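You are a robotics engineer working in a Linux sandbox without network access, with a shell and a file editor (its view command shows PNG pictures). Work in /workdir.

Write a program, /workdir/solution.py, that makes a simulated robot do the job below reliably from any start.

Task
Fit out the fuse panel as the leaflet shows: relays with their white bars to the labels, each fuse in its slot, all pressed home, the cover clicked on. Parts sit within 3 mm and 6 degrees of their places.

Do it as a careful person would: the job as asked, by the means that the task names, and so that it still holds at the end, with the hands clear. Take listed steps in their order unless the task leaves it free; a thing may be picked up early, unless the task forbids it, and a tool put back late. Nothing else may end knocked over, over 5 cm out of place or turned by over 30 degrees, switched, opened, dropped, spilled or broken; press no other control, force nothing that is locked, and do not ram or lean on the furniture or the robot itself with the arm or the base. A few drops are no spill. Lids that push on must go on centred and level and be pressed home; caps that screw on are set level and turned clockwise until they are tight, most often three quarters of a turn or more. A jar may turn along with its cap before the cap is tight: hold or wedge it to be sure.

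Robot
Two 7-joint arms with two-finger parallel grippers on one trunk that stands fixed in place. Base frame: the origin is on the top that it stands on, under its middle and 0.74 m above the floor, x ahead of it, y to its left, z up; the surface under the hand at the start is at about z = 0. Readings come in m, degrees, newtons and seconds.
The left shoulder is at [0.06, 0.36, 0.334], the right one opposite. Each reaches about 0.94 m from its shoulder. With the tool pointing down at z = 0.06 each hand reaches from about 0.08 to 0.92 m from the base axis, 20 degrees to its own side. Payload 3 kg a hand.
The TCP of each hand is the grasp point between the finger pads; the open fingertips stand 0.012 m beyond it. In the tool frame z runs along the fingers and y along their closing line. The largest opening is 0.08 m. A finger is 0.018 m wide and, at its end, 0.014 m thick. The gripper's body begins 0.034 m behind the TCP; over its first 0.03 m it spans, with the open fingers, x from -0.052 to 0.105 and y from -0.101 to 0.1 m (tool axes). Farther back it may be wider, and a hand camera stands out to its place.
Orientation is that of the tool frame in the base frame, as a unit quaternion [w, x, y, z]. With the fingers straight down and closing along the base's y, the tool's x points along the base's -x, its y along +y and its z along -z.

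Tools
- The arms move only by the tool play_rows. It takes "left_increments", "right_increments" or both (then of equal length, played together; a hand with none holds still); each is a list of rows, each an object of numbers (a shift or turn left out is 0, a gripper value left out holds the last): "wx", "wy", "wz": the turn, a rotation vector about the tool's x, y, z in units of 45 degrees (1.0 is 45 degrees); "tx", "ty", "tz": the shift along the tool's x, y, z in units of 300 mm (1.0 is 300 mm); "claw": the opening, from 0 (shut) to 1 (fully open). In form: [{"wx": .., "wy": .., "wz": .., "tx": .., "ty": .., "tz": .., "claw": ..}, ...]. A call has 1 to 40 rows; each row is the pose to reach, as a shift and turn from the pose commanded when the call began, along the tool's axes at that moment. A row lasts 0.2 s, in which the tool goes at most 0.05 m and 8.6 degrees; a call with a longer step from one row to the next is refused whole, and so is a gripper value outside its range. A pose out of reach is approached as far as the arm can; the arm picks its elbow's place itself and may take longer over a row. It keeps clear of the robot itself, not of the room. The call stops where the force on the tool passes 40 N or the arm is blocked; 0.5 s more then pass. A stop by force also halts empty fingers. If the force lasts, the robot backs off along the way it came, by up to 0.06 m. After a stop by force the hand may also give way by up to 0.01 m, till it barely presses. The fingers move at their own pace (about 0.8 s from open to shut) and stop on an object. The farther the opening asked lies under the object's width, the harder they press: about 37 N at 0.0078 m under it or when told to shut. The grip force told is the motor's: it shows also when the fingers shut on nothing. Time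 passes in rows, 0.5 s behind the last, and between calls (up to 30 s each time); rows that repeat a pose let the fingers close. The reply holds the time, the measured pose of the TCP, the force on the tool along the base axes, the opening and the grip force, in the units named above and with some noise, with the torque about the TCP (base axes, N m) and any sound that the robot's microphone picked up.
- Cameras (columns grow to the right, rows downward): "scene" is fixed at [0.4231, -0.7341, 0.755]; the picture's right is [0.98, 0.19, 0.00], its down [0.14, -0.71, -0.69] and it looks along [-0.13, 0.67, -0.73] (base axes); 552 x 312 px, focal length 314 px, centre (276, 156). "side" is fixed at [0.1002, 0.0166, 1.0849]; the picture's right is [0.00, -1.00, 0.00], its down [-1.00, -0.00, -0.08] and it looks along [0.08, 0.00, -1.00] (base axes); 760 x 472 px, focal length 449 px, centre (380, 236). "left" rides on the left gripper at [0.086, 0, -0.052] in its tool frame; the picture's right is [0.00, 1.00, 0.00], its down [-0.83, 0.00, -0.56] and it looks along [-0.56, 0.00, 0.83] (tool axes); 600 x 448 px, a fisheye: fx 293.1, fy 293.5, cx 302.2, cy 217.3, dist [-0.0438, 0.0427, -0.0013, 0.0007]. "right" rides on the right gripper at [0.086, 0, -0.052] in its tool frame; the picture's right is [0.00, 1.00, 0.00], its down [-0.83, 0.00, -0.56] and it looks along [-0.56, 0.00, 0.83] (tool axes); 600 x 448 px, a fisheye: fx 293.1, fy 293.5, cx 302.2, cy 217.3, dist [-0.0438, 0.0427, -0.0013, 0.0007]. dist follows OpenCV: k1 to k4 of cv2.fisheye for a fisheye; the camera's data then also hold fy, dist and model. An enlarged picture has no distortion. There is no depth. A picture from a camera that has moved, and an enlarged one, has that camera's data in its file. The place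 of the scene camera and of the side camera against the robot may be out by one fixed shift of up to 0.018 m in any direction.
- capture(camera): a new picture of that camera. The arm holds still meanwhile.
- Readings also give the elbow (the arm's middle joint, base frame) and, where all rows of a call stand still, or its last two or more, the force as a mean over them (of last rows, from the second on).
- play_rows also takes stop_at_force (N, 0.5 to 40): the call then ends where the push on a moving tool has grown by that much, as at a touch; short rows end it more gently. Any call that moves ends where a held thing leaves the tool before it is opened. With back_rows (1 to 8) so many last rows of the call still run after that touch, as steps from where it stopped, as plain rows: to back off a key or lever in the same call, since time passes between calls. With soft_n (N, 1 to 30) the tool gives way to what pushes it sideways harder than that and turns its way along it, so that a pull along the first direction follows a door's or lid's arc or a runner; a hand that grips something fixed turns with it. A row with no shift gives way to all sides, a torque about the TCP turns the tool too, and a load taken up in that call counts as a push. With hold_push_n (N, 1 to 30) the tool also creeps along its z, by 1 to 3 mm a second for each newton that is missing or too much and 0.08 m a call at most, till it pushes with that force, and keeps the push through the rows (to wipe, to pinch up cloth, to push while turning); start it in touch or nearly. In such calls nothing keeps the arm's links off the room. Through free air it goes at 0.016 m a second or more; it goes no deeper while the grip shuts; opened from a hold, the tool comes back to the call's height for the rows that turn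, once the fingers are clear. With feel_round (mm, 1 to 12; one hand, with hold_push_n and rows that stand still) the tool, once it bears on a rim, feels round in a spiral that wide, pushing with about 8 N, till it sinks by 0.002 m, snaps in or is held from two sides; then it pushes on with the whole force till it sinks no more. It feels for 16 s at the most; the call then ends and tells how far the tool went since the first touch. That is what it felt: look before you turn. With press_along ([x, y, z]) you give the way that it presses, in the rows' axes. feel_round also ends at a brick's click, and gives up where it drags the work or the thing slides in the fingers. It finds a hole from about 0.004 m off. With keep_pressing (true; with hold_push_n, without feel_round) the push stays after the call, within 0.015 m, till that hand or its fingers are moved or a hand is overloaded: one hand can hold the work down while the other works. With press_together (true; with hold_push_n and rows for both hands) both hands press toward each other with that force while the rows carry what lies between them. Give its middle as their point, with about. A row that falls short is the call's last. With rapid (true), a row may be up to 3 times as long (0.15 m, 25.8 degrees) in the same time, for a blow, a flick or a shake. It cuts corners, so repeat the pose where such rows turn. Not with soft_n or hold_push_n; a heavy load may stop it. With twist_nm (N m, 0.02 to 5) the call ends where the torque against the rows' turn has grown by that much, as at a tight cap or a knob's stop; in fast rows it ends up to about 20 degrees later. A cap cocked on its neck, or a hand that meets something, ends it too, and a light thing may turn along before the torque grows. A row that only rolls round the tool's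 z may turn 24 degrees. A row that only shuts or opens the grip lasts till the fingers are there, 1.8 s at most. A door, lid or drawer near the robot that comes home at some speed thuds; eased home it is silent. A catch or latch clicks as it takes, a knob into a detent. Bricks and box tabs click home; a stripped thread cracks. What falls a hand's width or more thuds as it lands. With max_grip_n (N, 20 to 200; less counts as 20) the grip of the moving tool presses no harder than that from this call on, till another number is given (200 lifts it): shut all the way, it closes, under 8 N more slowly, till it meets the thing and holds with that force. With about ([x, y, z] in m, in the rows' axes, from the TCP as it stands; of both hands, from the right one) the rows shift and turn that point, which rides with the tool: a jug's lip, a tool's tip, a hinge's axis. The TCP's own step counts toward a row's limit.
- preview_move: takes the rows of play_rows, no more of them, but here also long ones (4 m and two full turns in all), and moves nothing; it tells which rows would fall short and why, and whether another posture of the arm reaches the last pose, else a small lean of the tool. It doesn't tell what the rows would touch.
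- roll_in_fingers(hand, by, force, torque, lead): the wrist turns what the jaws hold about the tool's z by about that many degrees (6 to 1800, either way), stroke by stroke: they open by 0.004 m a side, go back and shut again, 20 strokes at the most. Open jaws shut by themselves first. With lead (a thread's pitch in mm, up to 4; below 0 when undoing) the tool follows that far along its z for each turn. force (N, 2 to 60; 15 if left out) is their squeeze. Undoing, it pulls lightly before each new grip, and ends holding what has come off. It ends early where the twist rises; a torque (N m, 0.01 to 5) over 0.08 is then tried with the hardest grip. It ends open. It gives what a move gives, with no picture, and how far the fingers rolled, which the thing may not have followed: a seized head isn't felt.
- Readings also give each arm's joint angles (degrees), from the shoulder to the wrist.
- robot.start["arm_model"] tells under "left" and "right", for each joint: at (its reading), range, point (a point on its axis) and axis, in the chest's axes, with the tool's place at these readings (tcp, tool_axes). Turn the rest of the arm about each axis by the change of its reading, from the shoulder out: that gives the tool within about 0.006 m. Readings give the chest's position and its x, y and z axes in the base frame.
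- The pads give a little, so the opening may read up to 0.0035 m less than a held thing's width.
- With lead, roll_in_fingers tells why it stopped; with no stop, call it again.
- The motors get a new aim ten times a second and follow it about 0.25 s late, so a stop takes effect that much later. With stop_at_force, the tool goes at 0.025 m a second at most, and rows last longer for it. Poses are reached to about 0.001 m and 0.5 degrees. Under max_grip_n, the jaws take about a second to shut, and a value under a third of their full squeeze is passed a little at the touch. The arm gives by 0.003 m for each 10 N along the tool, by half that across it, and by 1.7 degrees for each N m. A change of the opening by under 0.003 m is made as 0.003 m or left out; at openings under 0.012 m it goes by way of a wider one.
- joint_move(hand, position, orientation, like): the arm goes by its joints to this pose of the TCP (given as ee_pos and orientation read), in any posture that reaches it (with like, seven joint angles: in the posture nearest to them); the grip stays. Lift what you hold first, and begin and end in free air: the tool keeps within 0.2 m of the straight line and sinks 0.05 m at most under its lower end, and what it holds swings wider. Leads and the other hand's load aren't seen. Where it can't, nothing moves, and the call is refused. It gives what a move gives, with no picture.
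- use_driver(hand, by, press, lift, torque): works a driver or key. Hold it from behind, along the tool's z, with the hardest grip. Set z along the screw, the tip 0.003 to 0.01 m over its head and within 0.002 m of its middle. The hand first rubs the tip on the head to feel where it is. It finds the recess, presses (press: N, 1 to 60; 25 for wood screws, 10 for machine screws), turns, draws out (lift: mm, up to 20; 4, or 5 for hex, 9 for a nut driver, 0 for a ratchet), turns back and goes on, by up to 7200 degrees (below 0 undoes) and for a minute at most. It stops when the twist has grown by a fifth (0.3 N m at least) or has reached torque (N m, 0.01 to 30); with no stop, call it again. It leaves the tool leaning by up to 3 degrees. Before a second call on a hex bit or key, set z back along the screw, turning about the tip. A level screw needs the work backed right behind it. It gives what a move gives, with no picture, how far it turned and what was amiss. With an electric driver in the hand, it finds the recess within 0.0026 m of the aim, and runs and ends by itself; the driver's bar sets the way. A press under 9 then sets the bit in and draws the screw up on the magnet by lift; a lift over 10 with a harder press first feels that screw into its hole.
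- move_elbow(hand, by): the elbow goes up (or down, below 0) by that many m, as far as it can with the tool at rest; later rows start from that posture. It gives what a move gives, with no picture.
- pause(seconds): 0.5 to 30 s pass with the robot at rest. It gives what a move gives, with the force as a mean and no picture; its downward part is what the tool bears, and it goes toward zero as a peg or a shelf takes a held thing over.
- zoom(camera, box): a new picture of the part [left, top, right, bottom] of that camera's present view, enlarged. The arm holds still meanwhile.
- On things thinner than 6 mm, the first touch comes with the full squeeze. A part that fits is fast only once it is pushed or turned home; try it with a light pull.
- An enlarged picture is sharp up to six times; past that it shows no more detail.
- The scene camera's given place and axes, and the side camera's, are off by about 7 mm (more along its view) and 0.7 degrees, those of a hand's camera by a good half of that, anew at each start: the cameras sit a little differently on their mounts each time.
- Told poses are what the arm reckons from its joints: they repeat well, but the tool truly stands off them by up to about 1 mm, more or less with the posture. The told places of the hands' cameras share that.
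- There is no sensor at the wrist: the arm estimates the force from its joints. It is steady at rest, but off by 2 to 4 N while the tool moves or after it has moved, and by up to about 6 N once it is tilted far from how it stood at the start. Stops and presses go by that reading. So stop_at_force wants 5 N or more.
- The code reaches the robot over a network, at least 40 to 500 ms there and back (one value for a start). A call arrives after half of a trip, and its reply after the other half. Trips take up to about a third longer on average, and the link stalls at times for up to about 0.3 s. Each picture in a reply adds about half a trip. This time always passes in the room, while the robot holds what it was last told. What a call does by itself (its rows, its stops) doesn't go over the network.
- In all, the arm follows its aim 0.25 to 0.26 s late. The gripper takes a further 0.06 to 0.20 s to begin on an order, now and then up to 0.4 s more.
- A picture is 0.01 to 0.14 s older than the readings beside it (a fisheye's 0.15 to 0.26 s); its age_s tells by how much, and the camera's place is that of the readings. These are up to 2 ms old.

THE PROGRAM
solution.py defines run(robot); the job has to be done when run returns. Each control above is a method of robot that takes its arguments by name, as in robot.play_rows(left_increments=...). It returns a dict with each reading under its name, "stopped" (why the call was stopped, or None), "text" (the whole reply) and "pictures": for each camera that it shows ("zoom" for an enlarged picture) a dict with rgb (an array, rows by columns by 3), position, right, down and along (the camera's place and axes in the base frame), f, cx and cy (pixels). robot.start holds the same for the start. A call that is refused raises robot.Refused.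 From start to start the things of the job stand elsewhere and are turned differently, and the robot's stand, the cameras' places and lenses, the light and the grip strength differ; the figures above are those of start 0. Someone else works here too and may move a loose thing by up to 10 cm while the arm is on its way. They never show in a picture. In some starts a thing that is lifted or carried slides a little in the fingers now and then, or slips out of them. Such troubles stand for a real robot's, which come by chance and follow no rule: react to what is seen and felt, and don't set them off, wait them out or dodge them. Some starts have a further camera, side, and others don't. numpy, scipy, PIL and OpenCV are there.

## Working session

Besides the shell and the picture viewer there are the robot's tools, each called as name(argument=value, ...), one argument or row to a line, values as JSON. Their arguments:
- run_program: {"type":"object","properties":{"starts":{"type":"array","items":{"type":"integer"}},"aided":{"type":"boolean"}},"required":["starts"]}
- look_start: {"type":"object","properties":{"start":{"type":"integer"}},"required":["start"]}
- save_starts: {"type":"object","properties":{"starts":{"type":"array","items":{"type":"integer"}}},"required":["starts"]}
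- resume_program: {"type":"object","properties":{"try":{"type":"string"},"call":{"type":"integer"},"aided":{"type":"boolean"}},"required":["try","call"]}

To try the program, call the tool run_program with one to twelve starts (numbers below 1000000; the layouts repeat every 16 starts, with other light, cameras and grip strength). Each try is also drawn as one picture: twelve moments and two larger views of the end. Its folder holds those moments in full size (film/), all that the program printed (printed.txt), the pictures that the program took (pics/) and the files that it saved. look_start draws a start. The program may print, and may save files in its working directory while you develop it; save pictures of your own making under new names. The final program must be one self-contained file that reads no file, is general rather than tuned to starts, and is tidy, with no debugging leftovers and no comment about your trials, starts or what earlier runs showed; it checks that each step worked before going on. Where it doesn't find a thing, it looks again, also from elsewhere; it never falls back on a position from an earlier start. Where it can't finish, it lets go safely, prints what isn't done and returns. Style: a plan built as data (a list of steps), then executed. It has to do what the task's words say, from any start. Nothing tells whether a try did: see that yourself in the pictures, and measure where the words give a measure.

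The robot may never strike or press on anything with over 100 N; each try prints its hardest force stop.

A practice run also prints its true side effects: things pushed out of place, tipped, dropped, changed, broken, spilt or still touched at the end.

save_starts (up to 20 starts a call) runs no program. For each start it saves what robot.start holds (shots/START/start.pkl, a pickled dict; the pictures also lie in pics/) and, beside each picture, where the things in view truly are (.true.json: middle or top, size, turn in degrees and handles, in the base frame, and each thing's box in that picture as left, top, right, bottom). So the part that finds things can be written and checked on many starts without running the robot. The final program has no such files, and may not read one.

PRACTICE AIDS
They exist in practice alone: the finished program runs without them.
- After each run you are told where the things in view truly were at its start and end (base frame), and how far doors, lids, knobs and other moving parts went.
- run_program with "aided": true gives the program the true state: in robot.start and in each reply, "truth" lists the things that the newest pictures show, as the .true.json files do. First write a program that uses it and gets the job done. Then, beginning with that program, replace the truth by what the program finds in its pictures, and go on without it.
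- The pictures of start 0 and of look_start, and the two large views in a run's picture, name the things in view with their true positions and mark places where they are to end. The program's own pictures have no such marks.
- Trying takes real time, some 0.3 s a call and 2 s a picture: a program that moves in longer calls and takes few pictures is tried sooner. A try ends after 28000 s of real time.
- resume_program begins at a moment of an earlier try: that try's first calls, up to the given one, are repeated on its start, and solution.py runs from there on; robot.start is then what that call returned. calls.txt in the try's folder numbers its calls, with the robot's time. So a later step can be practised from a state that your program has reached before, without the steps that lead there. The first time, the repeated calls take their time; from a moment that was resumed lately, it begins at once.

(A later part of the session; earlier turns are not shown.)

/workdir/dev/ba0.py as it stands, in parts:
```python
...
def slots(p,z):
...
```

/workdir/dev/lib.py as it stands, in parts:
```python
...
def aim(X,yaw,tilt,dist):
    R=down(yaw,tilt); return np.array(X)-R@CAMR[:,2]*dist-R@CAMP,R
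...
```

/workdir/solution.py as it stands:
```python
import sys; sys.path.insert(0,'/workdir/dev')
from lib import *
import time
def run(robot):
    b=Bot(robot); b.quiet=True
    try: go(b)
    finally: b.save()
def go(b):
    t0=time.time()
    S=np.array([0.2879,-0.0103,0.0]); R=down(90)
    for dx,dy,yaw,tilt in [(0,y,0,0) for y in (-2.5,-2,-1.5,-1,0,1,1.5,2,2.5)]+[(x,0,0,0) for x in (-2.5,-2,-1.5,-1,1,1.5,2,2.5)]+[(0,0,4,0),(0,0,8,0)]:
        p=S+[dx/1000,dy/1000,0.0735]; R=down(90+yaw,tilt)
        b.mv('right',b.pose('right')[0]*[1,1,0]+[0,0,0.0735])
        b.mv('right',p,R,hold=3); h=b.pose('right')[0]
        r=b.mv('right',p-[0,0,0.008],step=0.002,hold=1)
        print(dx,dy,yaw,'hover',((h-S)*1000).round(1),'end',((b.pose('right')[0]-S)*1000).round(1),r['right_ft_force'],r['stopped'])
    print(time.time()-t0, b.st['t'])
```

```bash
mkdir -p /workdir/src; cd /workdir/src; cat > 00_head.py <<'EOF'
"""Fit out the fuse panel: three relays, eight fuses, then the cover.

The parts lie on their sides. One hand picks a part up across its width and
passes it to the other, which takes it by the head and presses it home. A part
that lies badly for this is first laid on the wooden holder. Everything is found
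with the hand cameras, which are calibrated on the panel's slots.
"""
import itertools

import cv2
import numpy as np
from scipy import ndimage
from scipy.optimize import least_squares
from scipy.spatial.transform import Rotation

MM = 0.001
HANDS = ("left", "right")
OTHER = {"left": "right", "right": "left"}
SIDE = {"left": 1, "right": -1}


class Trouble(Exception):
    """A step did not work out."""


EOF
cat > 10_geom.py <<'EOF'
# ---------------------------------------------------------------- poses and boxes

def shift(x=0.0, y=0.0, z=0.0):
    T = np.eye(4)
    T[:3, 3] = x, y, z
    return T


def turn(axis, degrees):
    T = np.eye(4)
    T[:3, :3] = Rotation.from_euler(axis, degrees, degrees=True).as_matrix()
    return T


def twist(v):
    """The pose for a shift v[:3] (m) and a rotation vector v[3:] (rad)."""
    T = shift(*v[:3])
    T[:3, :3] = Rotation.from_rotvec(v[3:]).as_matrix()
    return T


def untwist(T):
    return np.r_[T[:3, 3], Rotation.from_matrix(T[:3, :3]).as_rotvec()]


def inv(T):
    return np.linalg.inv(T)


def apply(T, points):
    return np.asarray(points, float) @ np.swapaxes(T[..., :3, :3], -1, -2) + (
        T[:3, 3] if T.ndim == 2 else T[..., None, :3, 3])


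def norm(v):
    return np.linalg.norm(v, axis=-1)


def heading(v):
    return np.degrees(np.arctan2(v[1], v[0]))


def tool_down(place, yaw, tilt=0.0):
    """Fingers down, the camera's side (tool x) toward yaw; a positive tilt raises the camera."""
    return shift(*place) @ turn("z", yaw) @ turn("x", 180) @ turn("y", tilt)


def box(x, y, z, T=np.eye(4)):
    """A box from its three ranges (mm) in frame T, as (pose of its middle, half sizes)."""
    ends = np.array([x, y, z], float) * MM
    return T @ shift(*ends.mean(1)), (ends[:, 1] - ends[:, 0]) / 2


def placed(T, boxes):
    return [(T @ middle, half) for middle, half in boxes]


def corners(one_box):
    middle, half = one_box
    return apply(middle, np.array(list(itertools.product((-1, 1), repeat=3))) * half)


def distance_to(boxes, points):
    """Signed distance of each point to the nearest box."""
    best = np.full(points.shape[:-1], np.inf)
    for middle, half in boxes:
        over = np.abs((points - middle[:3, 3]) @ middle[:3, :3]) - half
        best = np.minimum(best, norm(np.maximum(over, 0)) + np.minimum(over.max(-1), 0))
    return best


def hidden(boxes, eye, points):
    """Which points have a box between them and the eye."""
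    out = np.zeros(len(points), bool)
    for middle, half in boxes:
        start = (eye - middle[:3, 3]) @ middle[:3, :3]
        way = (points - eye) @ middle[:3, :3] + 1e-12
        a, b = (-half - start) / way, (half - start) / way
        enter, leave = np.minimum(a, b).max(1), np.maximum(a, b).min(1)
        out |= (enter < leave) & (leave > 0) & (enter < 1)
    return out


EOF
cat > 20_robot.py <<'EOF'
# ---------------------------------------------------------------- the robot's shape

FINGERTIP = 12 * MM
PAD_HALF = 8.75 * MM
FULL_OPENING = 80 * MM
CAMERA_MOUNT = shift(0.086, 0, -0.052) @ turn("y", -34.2) @ turn("z", 90)
ROBOT_POST = [box((-52, 52), (-52, 52), (0, 48)), box((-130, 72), (-30, 30), (40, 106)),
              box((-25, 25), (-25, 25), (0, 900), shift(z=0.1) @ turn("y", -12))]


def hand_boxes(opening):
    """The fingers and the palm in the tool frame."""
    boxes = [box((-21, 21), (-101, 101), (-100, -34))]
    for side in (0, 180):
        finger = turn("z", side) @ shift(y=opening / 2)
        boxes += [box((-9, 9), (0, 14.5), (-5.5, 12), finger), box((-10, 10), (9, 21), (-15, -5), finger),
                  box((-11, 11), (11, 26), (-34, -15), finger)]
    return boxes


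def finger_points(opening):
    """Points on the skin of both fingers in the tool frame."""
    rings = [(12, 0, 14.5), (4, 0, 14.5), (-5, 0, 15), (-14, 12, 21), (-23, 11, 26), (-33, 11, 26)]
    points = np.array([(x, y + opening / 2 / MM, z) for z, inner, outer in rings
                       for x in np.linspace(-8.75, 8.75, 5) for y in np.linspace(inner, outer, 4)
                       if abs(x) == 8.75 or y in (inner, outer)]) * MM
    return np.vstack([points, points * [1, -1, 1]])


PALM_BALLS = np.array(
    [(x, y, -46, 14) for x in (-9, 9) for y in np.linspace(-89, 89, 13)]
    + [(0, y, z, 26) for z in (-66, -86) for y in np.linspace(-78, 78, 7)]
    + [(-43, y, z, 14) for y in (-8, 8) for z in (-53, -73)]
    + [(93, 0, -63, 21), (70, 0, -75, 12), (50, 0, -83, 12), (0, 0, -130, 50), (0, 0, -165, 55)]) * MM


class Arm:
    """Kinematics of one arm; joint angles are in radians, one posture a row."""

    def __init__(self, model, chest):
        self.at = np.radians(model["at"])
        self.low, self.high = np.radians(model["range"]).T
        self.points = np.array(model["point"]) + chest
        self.axes = np.array(model["axis"]) / norm(np.array(model["axis"]))[:, None]
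        self.tool = shift(*(np.array(model["tcp"]) + chest))
        self.tool[:3, :3] = Rotation.from_matrix(np.array(model["tool_axes"]).T).as_matrix()
        likely = np.radians([(-70, 80), (-70, 50), (-70, 90), (80, 165), (-90, 90), (10, 100), (-200, 110)])
        self.seeds = np.random.default_rng(0).uniform(*likely.T, (48, 7))

    def chain(self, q):
        """Points and axes of the joints, and the tool's pose."""
        T = np.tile(np.eye(4), (len(q), 1, 1))
        points, axes = [], []
        for k in range(7):
            points.append(T[:, :3, :3] @ self.points[k] + T[:, :3, 3])
            axes.append(T[:, :3, :3] @ self.axes[k])
            step = np.tile(np.eye(4), (len(q), 1, 1))
            step[:, :3, :3] = Rotation.from_rotvec(np.outer(q[:, k] - self.at[k], self.axes[k])).as_matrix()
            step[:, :3, 3] = self.points[k] - step[:, :3, :3] @ self.points[k]
            T = T @ step
        return np.stack(points, 1), np.stack(axes, 1), T @ self.tool

    def solve(self, goal, q, rounds=40):
        """Postures near q that put the tool at goal, and which of them do."""
        spare = np.radians(4)
        for _ in range(rounds):
            points, axes, T = self.chain(q)
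            wrong = Rotation.from_matrix(goal[:3, :3] @ np.swapaxes(T[:, :3, :3], 1, 2)).as_rotvec()
            error = np.c_[goal[:3, 3] - T[:, :3, 3], 0.3 * wrong]
            if norm(error).max() < 0.2 * MM:
                break
            J = np.concatenate([np.cross(axes, T[:, None, :3, 3] - points), 0.3 * axes], 2)
            ease = np.clip(np.minimum(q - self.low, self.high - q) / 0.5, 0.05, 1)[:, :, None]
            damped = np.swapaxes(J, 1, 2) @ (ease * J) + 2e-4 * np.eye(6)
            step = (ease * J @ np.linalg.solve(damped, error[:, :, None]))[:, :, 0]
            step /= np.maximum(1, np.abs(step).max(1, keepdims=True) / 0.5)
            q = np.clip(q + step, self.low + spare, self.high - spare)
        return q, norm(error) < 1 * MM

    def strain(self, q):
        """A cost that grows near the ends of the joints' ranges."""
        room = np.degrees(np.minimum(q - self.low, self.high - q))
        return (np.maximum(0, 1 - room / [25, 25, 25, 14, 25, 25, 30]) ** 2).sum(-1)

    def balls(self, q):
        """Balls (x, y, z, radius) round the links, from the foot to the wrist, and the tool's pose."""
        points, axes, T = self.chain(q)
        shoulder, upper, elbow, wrist = points[:, 1], points[:, 2], points[:, 3], points[:, 4]
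        fore = wrist + axes[:, 4] * ((elbow - wrist) * axes[:, 4]).sum(1, keepdims=True)
        head = apply(T, [(0, 0, -0.207), (0, 0, -0.25)])
        chain = [(shoulder * [1, 1, h], r) for h, r in ((0.1, 0.08), (0.35, 0.07), (0.65, 0.075), (1, 0.1))]
        chain += [(shoulder + (upper - shoulder) * a, 0.07) for a in (0.35, 0.7)] + [(elbow, 0.1)]
        chain += [(fore + (wrist - fore) * a, 0.07) for a in (0.15, 0.45, 0.72)]
        chain += [(wrist, 0.085), (head[:, 0], 0.055), (head[:, 1], 0.05)]
        return np.stack([np.c_[middle, np.full(len(q), r)] for middle, r in chain], 1), T


def ball_gap(a, b):
    """The least gap between two sets of balls, for each posture."""
    return (norm(a[:, :, None, :3] - b[:, None, :, :3]) - a[:, :, None, 3] - b[:, None, :, 3]).min((1, 2))


EOF
cat > 30_rig.py <<'EOF'
# ---------------------------------------------------------------- moving and looking

class View:
    """A picture with its camera's data; `camera` is the camera's pose in the base frame."""

    def __init__(self, data, camera):
        self.data, self.camera = data, camera
        self.rgb = data["rgb"]
        self.eye = camera[:3, 3]

    def pixels(self, points):
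        c, d = (np.asarray(points) - self.eye) @ self.camera[:3, :3], self.data
        if "dist" in d:
            off = np.hypot(c[..., 0], c[..., 1]) + 1e-12
            angle = np.arctan2(off, c[..., 2])
            scale = angle * np.polyval([*d["dist"][::-1], 1], angle ** 2) / off
        else:
            scale = 1 / np.maximum(c[..., 2], 1e-3)
        return c[..., :2] * scale[..., None] * [d["f"], d.get("fy", d["f"])] + [d["cx"] - 0.5, d["cy"] - 0.5]

    def rays(self, pixels):
        d = self.data
        flat = (np.asarray(pixels, float) - [d["cx"] - 0.5, d["cy"] - 0.5]) / [d["f"], d.get("fy", d["f"])]
        off = norm(flat) + 1e-12
        if "dist" in d:
            angles = np.linspace(0, 1.6, 400)
            angle = np.interp(off, angles * np.polyval([*d["dist"][::-1], 1], angles ** 2), angles)
        else:
            angle = np.arctan(off)
        c = np.concatenate([flat * (np.sin(angle) / off)[..., None], np.cos(angle)[..., None]], -1)
        return c @ self.camera[:3, :3].T

    def on_level(self, pixels, z):
        way = self.rays(pixels)
        return self.eye + way * (z - self.eye[2]) / np.minimum(way[..., 2:], -1e-3)

    def shows(self, pixels, border=2):
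        return ((pixels >= border) & (pixels < np.array(self.rgb.shape[1::-1]) - 1 - border)).all(-1)


class Rig:
    """The robot with what it was last told and read, and ways for its arms round the obstacles."""

    def __init__(self, robot, obstacles):
        self.robot, self.obstacles = robot, obstacles
        self.read = dict(robot.start)
        chest = np.array(self.read["chest position"])
        self.arm = {h: Arm(robot.start["arm_model"][h], chest) for h in HANDS}
        self.lens = {h: robot.start["pictures"][h] for h in HANDS}
        self.aim = {h: self.pose(h) for h in HANDS}
        self.camera_fix = {h: np.eye(4) for h in HANDS}
        self.load = {h: np.zeros((0, 4)) for h in HANDS}
        self.random = np.random.default_rng(1)

    def call(self, name, **arguments):
        try:
            reply = getattr(self.robot, name)(**arguments)
        except self.robot.Refused as refusal:
            raise Trouble(f"{name} was refused: {refusal}") from None
        self.read.update(reply)
        return reply

    def pose(self, hand):
        T = shift(*self.read[hand + "_ee_pos"])
        T[:3, :3] = Rotation.from_quat(np.roll(self.read[hand + "_orientation"], -1)).as_matrix()
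        return T

    def joints(self, hand):
        return np.radians(self.read[hand + "_joint angles"])

    def opening(self, hand):
        return self.read[hand + "_opening"]

    def force(self, hand):
        return np.array(self.read[hand + "_ft_force"])

    def rows(self, hand, goal, step, opening=None, hold=0):
        way = untwist(inv(self.aim[hand]) @ goal)
        count = int(max(1, np.ceil(norm(way[:3]) / step), np.ceil(np.degrees(norm(way[3:])) / 7)))
        count = min(count, 40 - hold)
        units = way / ([0.3] * 3 + [np.pi / 4] * 3)
        claw = {} if opening is None else {"claw": float(opening / FULL_OPENING)}
        return [{**dict(zip(("tx", "ty", "tz", "wx", "wy", "wz"), (units * min(1, k / count)).tolist())), **claw}
                for k in range(1, count + hold + 1)]

    def can_slide(self, hand, goal):
        reply = self.call("preview_move", **{hand + "_increments": self.rows(hand, goal, 0.02)})
        return "every row is in reach" in reply["text"]

    def slide(self, hand, goal, step=0.03, opening=None, hold=0, **options):
        """Move the tool along a straight line."""
        start = self.aim[hand]
        reply = self.call("play_rows", **{hand + "_increments": self.rows(hand, goal, step, opening, hold)},
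                          **options)
        self.aim[hand] = goal.copy()
        if reply["stopped"] and "on the row's line" in reply["text"]:
            way = untwist(inv(start) @ goal)
            done = untwist(inv(start) @ self.pose(hand))[:3] @ way[:3] / max(way[:3] @ way[:3], 1e-12)
            self.aim[hand] = start @ twist(way * np.clip(done, 0, 1))
        elif reply["stopped"] or "short" in reply["text"]:
            self.aim[hand] = self.pose(hand)
        return reply

    def grip(self, hand, opening):
        self.slide(hand, self.aim[hand], opening=opening)
        return self.opening(hand)

    def balls(self, hand, q):
        """Balls round the arm, the hand and its load."""
        links, T = self.arm[hand].balls(q)
        reach = self.opening(hand) / 2 + 0.012
        tips = [(0, side * reach, z, 0.017) for side in (-1, 1) for z in (0.002, -0.022)]
        own = np.vstack([PALM_BALLS, tips, self.load[hand]])
        radii = np.broadcast_to(own[:, 3:], (len(q), len(own), 1))
        return np.concatenate([links, np.concatenate([apply(T, own[:, :3]), radii], 2)], 1), T

    def room(self, hand, q, with_other=True):
        """How far the arm keeps from the table, the things, itself and the other arm."""
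        balls, _ = self.balls(hand, q)
        moving = balls[:, 6:]
        things = np.minimum(distance_to(self.obstacles(), moving[..., :3]), moving[..., 2]) - moving[..., 3]
        room = np.minimum(things.min(1), ball_gap(balls[:, :5], balls[:, 10:]))
        other, _ = self.balls(OTHER[hand], self.joints(OTHER[hand])[None])
        return np.minimum(room, ball_gap(moving, other if with_other else other[:, :4]) - 0.01)

    def postures(self, hand, poses):
        """Postures for the first pose from which the tool can go on through the others.

        Gives (cost, postures along the poses), the cheapest first.
        """
        arm, now = self.arm[hand], self.joints(hand)
        q, good = arm.solve(poses[-1], np.vstack([now, arm.seeds]))
        path = [q[good]]
        for pose in poses[-2::-1]:
            if not len(path[0]):
                return []
            q, good = arm.solve(pose, path[0], 25)
            good &= np.abs(q - path[0]).max(1) < 1.2
            path = [p[good] for p in [q] + path]
        if not len(path[0]):
            return []
        cost, good = 0.15 * np.abs(path[0] - now).max(1), True
        for q in path:
            balls, _ = self.balls(hand, q)
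            links = balls[:, 6:13]
            room = np.minimum((distance_to(self.obstacles(), links[..., :3]) - links[..., 3]).min(1),
                              ball_gap(balls[:, :5], balls[:, 10:]))
            low = np.maximum(0, 0.5 - balls[:, 6, 2]) * 4 + np.maximum(0, 0.2 - balls[:, 10, 2]) * 10
            cost = cost + (arm.strain(q) + low + np.maximum(0, 1 - room / 0.04) ** 2) / len(path)
            good = good & (room > 0.003)
        return [(cost[k], np.array([q[k] for q in path])) for k in np.argsort(cost) if good[k]]

    def way_is_free(self, hand, a, b, ends):
        """Whether the straight way from posture a to b is clear; `ends` are the rooms at a and at b."""
        share = np.linspace(0, 1, int(np.abs(b - a).max() / 0.07) + 5)
        q = a + np.outer(share, b - a)
        tcp = self.arm[hand].chain(q)[2][:, :3, 3]
        if (norm(tcp - tcp[0] - np.outer(share, tcp[-1] - tcp[0])).max() > 0.15
                or tcp[:, 2].min() < min(tcp[0, 2], tcp[-1, 2]) - 0.035):
            return False
        needed = np.minimum(0.025, np.minimum(ends[0] + 0.1 * norm(tcp - tcp[0]),
                                              ends[1] + 0.1 * norm(tcp - tcp[-1])) - 0.003)
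        return bool((self.room(hand, q) >= needed).all())

    def route(self, hand, goal):
        """Postures that lead to the goal posture, by way of up to two others."""
        start = self.joints(hand)
        arm = self.arm[hand]
        rooms = self.room(hand, np.array([start, goal]))
        if self.way_is_free(hand, start, goal, rooms):
            return [goal]
        vias = start + self.random.uniform(0, 1, (400, 1)) * (goal - start)
        vias = vias + self.random.normal(size=(400, 7)) * self.random.uniform(0.05, 0.45, (400, 1))
        vias = np.clip(vias, arm.low + 0.15, arm.high - 0.15)
        vias = vias[self.room(hand, vias) > 0.04]
        vias = vias[np.argsort(norm(vias - start) + norm(vias - goal))][:80]
        out, home = [], []
        for via in vias:
            out += [via] if self.way_is_free(hand, start, via, (rooms[0], 1)) else []
            home += [via] if self.way_is_free(hand, via, goal, (1, rooms[1])) else []
            if out and home and out[-1] is home[-1]:
                return [via, goal]
        for a, b in sorted(itertools.product(out, home), key=lambda pair: norm(pair[0] - pair[1]))[:60]:
            if self.way_is_free(hand, a, b, (1, 1)):
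                return [a, b, goal]
        return None

    def joint_move(self, hand, T, q):
        quaternion = np.roll(Rotation.from_matrix(T[:3, :3]).as_quat(), 1)
        reply = self.call("joint_move", hand=hand, position=T[:3, 3].tolist(), orientation=quaternion.tolist(),
                          like=np.degrees(q).tolist())
        self.aim[hand] = self.pose(hand) if reply["stopped"] else T.copy()
        return reply

    def travel(self, hand, poses, make_room=True):
        """Go to the first of the poses, in a posture that also suits the others."""
        options = self.postures(hand, poses)
        for attempt, (_, path) in enumerate(options[:12:2]):
            crowded = (self.room(hand, path) < np.minimum(0.03, self.room(hand, path, False))).any()
            if make_room and (crowded or attempt):
                self.park(OTHER[hand])
            way = self.route(hand, path[0])
            if way is None:
                continue
            stops = list(self.arm[hand].chain(np.array(way))[2][:-1]) + [poses[0]]
            try:
                if not any(self.joint_move(hand, T, q)["stopped"] for T, q in zip(stops, way)):
                    return
            except Trouble:
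                continue
            raise Trouble(f"the {hand} arm was stopped on its way")
        raise Trouble(f"no way for the {hand} arm")

    def park(self, hand):
        home = tool_down((0.33, 0.56 * SIDE[hand], 0.36), 135 * SIDE[hand])
        if norm(self.aim[hand][:3, 3] - home[:3, 3]) > 0.02:
            self.travel(hand, [home], make_room=False)

    def look(self, hand, target=None, radius=None):
        """A picture from the hand's camera: all of it, or enlarged round a ball."""
        if target is None:
            data = self.call("capture", camera=hand)["pictures"][hand]
        else:
            whole = View(self.lens[hand], self.pose(hand) @ CAMERA_MOUNT @ self.camera_fix[hand])
            reach = whole.data["f"] * radius / norm(target - whole.eye)
            size = np.array(whole.rgb.shape[1::-1])
            middle = np.clip(whole.pixels(target), 10, size - 10)
            edges = np.r_[np.maximum(middle - reach, 0), np.minimum(middle + reach, size)]
            data = self.call("zoom", camera=hand, box=np.round(edges).astype(int).tolist())["pictures"]["zoom"]
        told = shift(*data["position"])
        told[:3, :3] = Rotation.from_matrix(np.array([data["right"], data["down"], data["along"]]).T).as_matrix()
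        view = View(data, told @ self.camera_fix[hand])
        view.hand, view.told, view.tool, view.opening = hand, told, self.pose(hand), self.opening(hand)
        return view


def looking_at(target, yaw, tilt, distance):
    """The tool's pose that has the target in the middle of the picture."""
    camera = tool_down((0, 0, 0), yaw, tilt) @ CAMERA_MOUNT
    return tool_down(target - camera[:3, 2] * distance - camera[:3, 3], yaw, tilt)


EOF
cd /workdir; cat > dev/build.py <<'EOF'
import glob,sys
def source(upto='99'): return ''.join(open(f).read() for f in sorted(glob.glob('/workdir/src/*.py')) if f.split('/')[-1][:2]<=upto)
if __name__=='__main__':
    open('/workdir/dev/sol.py','w').write(source())
    if len(sys.argv)>1: open('/workdir/solution.py','w').write(source()+('' if sys.argv[1]=='final' else '\n'+open(sys.argv[1]).read()))
EOF
python3 dev/build.py; python3 - <<'EOF'
import sys,pickle,time; sys.path.insert(0,'dev')
from sol import *
s=pickle.load(open('shots/0/start.pkl','rb'))
class R: start=s
rig=Rig(R,lambda:ROBOT_POST)
print((rig.pose('left')@CAMERA_MOUNT).round(3))
a=rig.arm['right']
print(a.chain(np.radians([[6.5,20.3,42.1,149.4,-42.1,20.0,-2.9]]))[2].round(4))
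for h,p,y in [('right',(0.288,-0.01,0.058),-90),('right',(0.238,-0.35,0.058),-90),('right',(0.238,-0.28,0.058),-90),('right',(0.288,-0.36,0.058),-90),('left',(0.288,-0.36,0.058),90),('left',(0.288,-0.45,0.058),90)]+[('right',(x,yy,0.06),y) for x,yy in((0.341,-0.36),(0.291,-0.33),(0.341,0.09)) for y in (0,90,180,-90)]:
    t=time.time(); o=rig.postures(h,[tool_down(np.add(p,[0,0,0.07]),y),tool_down(p,y)])
    print(h,p,y,len(o),[(round(c,2),np.degrees(q[-1]).round().astype(int).tolist()) for c,q in o[:1]],round(time.time()-t,2))
EOF
```

```text
[[-0.     0.827  0.562  0.471]
 [ 1.     0.     0.     0.288]
 [-0.     0.562 -0.827  0.381]
 [ 0.     0.     0.     1.   ]]
[[[-5.000e-04 -1.000e+00 -9.000e-04  2.885e-01]
  [-1.000e+00  5.000e-04  3.900e-03 -1.010e-02]
  [-3.900e-03  9.000e-04 -1.000e+00  6.350e-02]
  [ 0.000e+00  0.000e+00  0.000e+00  1.000e+00]]]
right (0.288, -0.01, 0.058) -90 37 [(np.float64(0.13), [20, 18, 30, 150, -32, 17, -10])] 0.03
right (0.238, -0.35, 0.058) -90 0 [] 0.03
right (0.238, -0.28, 0.058) -90 1 [(np.float64(1.09), [60, 10, -57, 170, -118, -9, 32])] 0.02
right (0.288, -0.36, 0.058) -90 1 [(np.float64(0.95), [51, 20, -68, 166, -106, -20, 1])] 0.03
left (0.288, -0.36, 0.058) 90 34 [(np.float64(0.36), [65, 59, 10, 69, -11, 53, -12])] 0.03
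left (0.288, -0.45, 0.058) 90 0 [] 0.02
right (0.341, -0.36, 0.06) 0 10 [(np.float64(1.4), [17, 19, -24, 146, -155, -18, -30])] 0.03
right (0.341, -0.36, 0.06) 90 1 [(np.float64(1.39), [18, 19, -24, 146, -154, -18, -120])] 0.03
right (0.341, -0.36, 0.06) 180 8 [(np.float64(1.59), [64, -87, -106, 168, -105, 84, 52])] 0.03
right (0.341, -0.36, 0.06) -90 9 [(np.float64(1.41), [64, -84, -105, 168, -103, 81, -37])] 0.04
right (0.291, -0.33, 0.06) 0 1 [(np.float64(0.86), [-38, 18, 62, 163, 115, -18, 86])] 0.03
right (0.291, -0.33, 0.06) 90 5 [(np.float64(0.95), [59, 21, -67, 165, -108, -21, -168])] 0.03
right (0.291, -0.33, 0.06) 180 0 [] 0.02
right (0.291, -0.33, 0.06) -90 2 [(np.float64(0.94), [59, 21, -68, 165, -108, -21, 12])] 0.03
right (0.341, 0.09, 0.06) 0 35 [(np.float64(0.28), [-3, 48, 58, 125, -64, 45, -81])] 0.03
right (0.341, 0.09, 0.06) 90 40 [(np.float64(0.52), [1, 44, 54, 126, -59, 41, -173])] 0.03
right (0.341, 0.09, 0.06) 180 32 [(np.float64(0.1), [54, 26, 3, 130, -4, 24, 61])] 0.03
right (0.341, 0.09, 0.06) -90 37 [(np.float64(0.1), [25, 30, 30, 129, -32, 28, -10])] 0.03
```

```bash
cd /workdir; python3 - <<'EOF'
s=open('src/20_robot.py').read()
s=s.replace("""        self.seeds = np.random.default_rng(0).uniform(*likely.T, (48, 7))
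""","""        cramped = np.radians([(-80, 80), (-20, 30), (-90, 90), (150, 170), (-150, 150), (-25, 20), (-200, 110)])
        self.seeds = np.vstack([np.random.default_rng(0).uniform(*r.T, (48, 7)) for r in (likely, cramped)])
""")
open('src/20_robot.py','w').write(s)
EOF
python3 dev/build.py; python3 - <<'EOF'
import sys,pickle,time; sys.path.insert(0,'dev')
from sol import *
s=pickle.load(open('shots/0/start.pkl','rb'))
class R: start=s
rig=Rig(R,lambda:ROBOT_POST)
def c(h,p,y,t=0):
    o=rig.postures(h,[tool_down(np.add(p,[0,0,0.05]),y,t),tool_down(p,y,t)]); return '%.1f'%o[0][0] if o else ' - '
for x in (0.188,0.238,0.288,0.338):
    print('x',x)
    ys=np.arange(-0.5,-0.1,0.04); print('      ',' '.join('%3d'%round(-y*100) for y in ys))
    for h,y,t in (('right',-90,0),('right',90,0),('left',90,0),('left',90,-20)): print(h[0],'%4d'%y,' '.join(c(h,(x,yy,0.057),y,t) for yy in ys),t)
EOF
```

```text
x 0.188
        50  46  42  38  34  30  26  22  18  14
r  -90 1.0 1.9  -   -   -   -  2.1 1.0 0.7 0.9 0
r   90 1.3 1.9  -   -   -   -  1.9 1.0 0.6 0.7 0
l   90  -   -  0.7 0.4 0.2 0.1 0.1 0.1 0.1 0.1 0
l   90  -  0.6 0.4 0.2 0.2 0.1 0.1 0.1 0.1 0.1 -20
x 0.238
        50  46  42  38  34  30  26  22  18  14
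r  -90 0.6 0.8 1.3  -   -  1.3 0.8 0.8 0.8 0.8 0
r   90 0.7 0.8 1.3  -   -   -  0.7 0.6 0.7 0.8 0
l   90  -   -  0.8 0.4 0.2 0.2 0.1 0.1 0.1 0.1 0
l   90  -  0.6 0.4 0.3 0.2 0.1 0.1 0.1 0.1 0.1 -20
x 0.288
        50  46  42  38  34  30  26  22  18  14
r  -90 0.8 0.8 0.7 0.7 0.6 0.7 0.7 0.8 0.5 0.3 0
r   90 0.8 0.7 0.7 0.6 0.6 0.7 0.7 0.8 0.9 0.4 0
l   90  -   -   -  0.5 0.3 0.2 0.1 0.1 0.1 0.1 0
l   90  -  0.7 0.5 0.3 0.2 0.1 0.1 0.1 0.1 0.1 -20
x 0.338
        50  46  42  38  34  30  26  22  18  14
r  -90 0.3 0.5 0.8 0.8 0.8 0.6 0.5 0.3 0.2 0.2 0
r   90 0.6 0.5 0.9 0.8 0.8 0.8 0.5 0.3 0.5 0.4 0
l   90  -   -   -  0.7 0.4 0.2 0.1 0.1 0.1 0.1 0
l   90  -   -  0.6 0.4 0.2 0.1 0.1 0.1 0.1 0.1 -20
```

```bash
cd /workdir; cat > dev/collect.py <<'EOF'
def run(robot):
    import pickle, time
    t0=time.time()
    truth={}
    def note(r):
        for t in r.get('truth',[]): truth[(t['name'],tuple(t['centre']))]=t
    note(robot.start)
    get=lambda n:[t for (k,c),t in truth.items() if n in k]
    leaf=get('fuse panel leaflet')[0]
    obst=ROBOT_POST+[box((0,100),(-220,220),(-20,305),shift(*leaf['centre'][:2])@turn('z',leaf['yaw']+90)@shift(x=-0.1)@turn('y',27)),box((520,800),(200,900),(0,280)),box((150,500),(400,900),(0,160)),box((0,600),(-800,800),(0,40))]
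    rig=Rig(robot,lambda:obst); log=[]
    def look(h,tag,*a,**k):
        v=rig.look(h,*a); note(rig.read); log.append(dict(data=v.data,rgb=v.rgb,told=v.told,tool=v.tool,hand=h,tag=tag,opening=v.opening,q=rig.joints(h),**k)); return v
    try:
        for h in HANDS:
            T=rig.aim[h].copy(); T[0,3]=min(T[0,3],0.42); T[2,3]=max(T[2,3],0.36); rig.slide(h,T,step=0.045)
        seen=set()
        for h in HANDS:
            rig.park(OTHER[h])
            for y in (0.40,0.13):
                y*=SIDE[h]
                rig.travel(h,[looking_at(np.array([0.34,y,0]),180,34.2,0.42)]); look(h,'over')
                for t in get('fuse')+get('relay'):
                    if t['size'][0]<0.05 and abs(t['centre'][1]-y)<0.14 and tuple(t['centre']) not in seen:
                        seen.add(tuple(t['centre'])); look(h,'part',np.array(t['centre']),0.04,truth=t)
                c=get('cover')[0] if 0 else get('clear fuse')[0]
                if h=='right' and y<-0.2: look(h,'cover',np.array(c['centre']),0.14,truth=c)
            H=get('holder')
            P=np.array(H[0]['centre'] if H else [0.335,0.08,0])+[-0.025,-0.249,0]; P[2]=0.033
            n=0
            for yaw in np.array([180,135,90,45,0,-90])*SIDE[h]:
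                for tilt in ((0,15,-15,30) if yaw%90==0 else (30,15)):
                    T=looking_at(P,yaw,tilt,0.24); o=rig.postures(h,[T])
                    if o and o[0][0]<1.3:
                        try: rig.travel(h,[T]); look(h,'panel',P,0.105); break
                        except Trouble as e: print(h,yaw,tilt,e)
            rig.grip(h,0.03); look(h,'fingers',apply(rig.pose(h),[0,0,0]),0.035); rig.grip(h,0.08)
    finally:
        pickle.dump(dict(log=log,truth=list(truth.values())),open('log.pkl','wb')); print('real',round(time.time()-t0),'views',len(log))
EOF
python3 dev/build.py dev/collect.py
```

```text
(no output)
```

run_program(
  starts=[1,2,12],
  aided=true,
)

```text
start 1: the program ran to its end; ended at 52 s after 55 calls; force stops 0; side effects: none; picture: runs/008_start1/film.png
truly, at the start (base frame, m): blue fuse middle [0.479, 0.039, 0.004], turned -153.0 degrees; green fuse middle [0.301, 0.327, 0.004], turned 46.0 degrees; yellow fuse middle [0.385, 0.071, 0.004], turned -151.0 degrees; red fuse middle [0.402, 0.341, 0.004], turned -168.0 degrees; orange fuse middle [0.05, 0.192, 0.004], turned -7.0 degrees; yellow fuse middle [0.503, 0.148, 0.004], turned 20.0 degrees; blue fuse middle [0.402, 0.018, 0.004], turned 101.0 degrees; green fuse middle [0.498, 0.278, 0.004], turned 19.0 degrees; grey relay middle [0.429, -0.035, 0.014], turned 173.0 degrees; grey relay middle [0.423, -0.196, 0.014], turned -70.0 degrees; brown relay middle [0.097, 0.026, 0.014], turned 13.0 degrees; clear fuse panel cover middle [0.238, -0.318, 0.03], turned -52.0 degrees; wooden fuse holder middle [0.335, 0.18, 0.009], turned -90.0 degrees; fuse panel leaflet middle [0.644, 0.056, 0.133], turned -90.0 degrees; green scrap tray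 middle [0.32, 0.475, 0.018], turned -90.0 degrees; dirty paper filter middle [0.415, 0.61, 0.028], turned -90.0 degrees
truly, at the end (base frame, m): blue fuse middle [0.479, 0.039, 0.004], turned -153.0 degrees; green fuse middle [0.301, 0.327, 0.004], turned 46.0 degrees; yellow fuse middle [0.385, 0.071, 0.004], turned -151.0 degrees; red fuse middle [0.402, 0.341, 0.004], turned -168.0 degrees; orange fuse middle [0.05, 0.192, 0.004], turned -7.0 degrees; yellow fuse middle [0.503, 0.148, 0.004], turned 20.0 degrees; blue fuse middle [0.402, 0.018, 0.004], turned 101.0 degrees; green fuse middle [0.498, 0.278, 0.004], turned 19.0 degrees; grey relay middle [0.429, -0.035, 0.014], turned 173.0 degrees; grey relay middle [0.423, -0.196, 0.014], turned -70.0 degrees; brown relay middle [0.097, 0.026, 0.014], turned 13.0 degrees; clear fuse panel cover middle [0.238, -0.318, 0.03], turned -52.0 degrees; wooden fuse holder middle [0.335, 0.18, 0.009], turned -90.0 degrees; red filter cover middle [0.28, 0.62, 0.052], turned -90.0 degrees; dirty paper filter middle [0.415, 0.61, 0.028], turned -90.0 degrees; fuse panel leaflet middle [0.644, 0.056, 0.133], turned -90.0 degrees
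real 47 views 30

start 2: the program ran to its end; ended at 83 s after 59 calls; force stops 0; side effects: none; picture: runs/008_start2/film.png
truly, at the start (base frame, m): blue fuse middle [0.342, 0.209, 0.004], turned -171.0 degrees; green fuse middle [0.148, -0.139, 0.004], turned -132.0 degrees; yellow fuse middle [0.331, -0.03, 0.004], turned 105.0 degrees; red fuse middle [0.514, -0.077, 0.004], turned -14.0 degrees; orange fuse middle [0.189, -0.275, 0.004], turned 33.0 degrees; yellow fuse middle [0.393, -0.056, 0.004], turned -162.0 degrees; blue fuse middle [0.474, -0.174, 0.004], turned 48.0 degrees; green fuse middle [0.131, 0.004, 0.004], turned 150.0 degrees; grey relay middle [0.155, -0.206, 0.014], turned -82.0 degrees; grey relay middle [0.489, 0.113, 0.014], turned -151.0 degrees; brown relay middle [0.511, 0.235, 0.014], turned 136.0 degrees; clear fuse panel cover middle [0.295, -0.557, 0.03], turned 36.0 degrees; fuse panel leaflet middle [0.66, -0.116, 0.133], turned -93.0 degrees
truly, at the end (base frame, m): blue fuse middle [0.342, 0.209, 0.004], turned -171.0 degrees; green fuse middle [0.148, -0.139, 0.004], turned -132.0 degrees; yellow fuse middle [0.331, -0.03, 0.004], turned 105.0 degrees; red fuse middle [0.514, -0.077, 0.004], turned -14.0 degrees; orange fuse middle [0.189, -0.275, 0.004], turned 33.0 degrees; yellow fuse middle [0.393, -0.056, 0.004], turned -162.0 degrees; blue fuse middle [0.474, -0.174, 0.004], turned 48.0 degrees; green fuse middle [0.131, 0.004, 0.004], turned 150.0 degrees; grey relay middle [0.155, -0.206, 0.014], turned -82.0 degrees; grey relay middle [0.489, 0.113, 0.014], turned -151.0 degrees; brown relay middle [0.511, 0.235, 0.014], turned 136.0 degrees; clear fuse panel cover middle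 [0.295, -0.557, 0.03], turned 36.0 degrees; wooden fuse holder middle [0.335, 0.08, 0.009], turned -90.0 degrees; red filter cover middle [0.28, 0.52, 0.052], turned -90.0 degrees; dirty paper filter middle [0.415, 0.51, 0.028], turned -90.0 degrees; fuse panel leaflet middle [0.66, -0.116, 0.133], turned -93.0 degrees
real 65 views 30

start 12: the program ran to its end; ended at 70 s after 58 calls; force stops 0; side effects: none; picture: runs/008_start12/film.png
truly, at the start (base frame, m): blue fuse middle [0.284, 0.042, 0.004], turned -5.0 degrees; green fuse middle [0.181, -0.311, 0.004], turned -119.0 degrees; yellow fuse middle [0.45, 0.018, 0.004], turned 138.0 degrees; red fuse middle [0.349, 0.053, 0.004], turned -85.0 degrees; orange fuse middle [0.203, -0.025, 0.004], turned 164.0 degrees; yellow fuse middle [0.183, -0.404, 0.004], turned -30.0 degrees; blue fuse middle [0.195, -0.222, 0.004], turned 12.0 degrees; green fuse middle [0.373, -0.548, 0.004], turned -23.0 degrees; grey relay middle [0.472, -0.264, 0.014], turned -121.0 degrees; grey relay middle [0.482, -0.122, 0.014], turned 168.0 degrees; brown relay middle [0.471, -0.348, 0.014], turned -114.0 degrees; clear fuse panel cover middle [0.142, -0.559, 0.03], turned 151.0 degrees; fuse panel leaflet middle [0.649, -0.295, 0.133], turned -85.0 degrees; green scrap tray middle [0.32, 0.175, 0.018], turned -90.0 degrees; dirty paper filter middle [0.415, 0.31, 0.028], turned -90.0 degrees; wooden fuse holder middle [0.335, -0.12, 0.009], turned -90.0 degrees
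truly, at the end (base frame, m): blue fuse middle [0.284, 0.042, 0.004], turned -5.0 degrees; green fuse middle [0.181, -0.311, 0.004], turned -119.0 degrees; yellow fuse middle [0.45, 0.018, 0.004], turned 138.0 degrees; red fuse middle [0.349, 0.053, 0.004], turned -85.0 degrees; orange fuse middle [0.203, -0.025, 0.004], turned 164.0 degrees; yellow fuse middle [0.183, -0.404, 0.004], turned -30.0 degrees; blue fuse middle [0.195, -0.222, 0.004], turned 12.0 degrees; green fuse middle [0.373, -0.548, 0.004], turned -23.0 degrees; grey relay middle [0.472, -0.264, 0.014], turned -121.0 degrees; grey relay middle [0.482, -0.122, 0.014], turned 168.0 degrees; brown relay middle [0.471, -0.348, 0.014], turned -114.0 degrees; clear fuse panel cover middle [0.142, -0.559, 0.03], turned 151.0 degrees; wooden fuse holder middle [0.335, -0.12, 0.009], turned -90.0 degrees; new paper filter middle [0.285, 0.6, 0.028], turned -90.0 degrees; fuse panel leaflet middle [0.649, -0.295, 0.133], turned -85.0 degrees; grey filter retainer middle [0.395, 0.61, 0.007], turned -90.0 degrees
right -90 -15 no way for the right arm
right 90 -15 no way for the right arm
real 54 views 27
```

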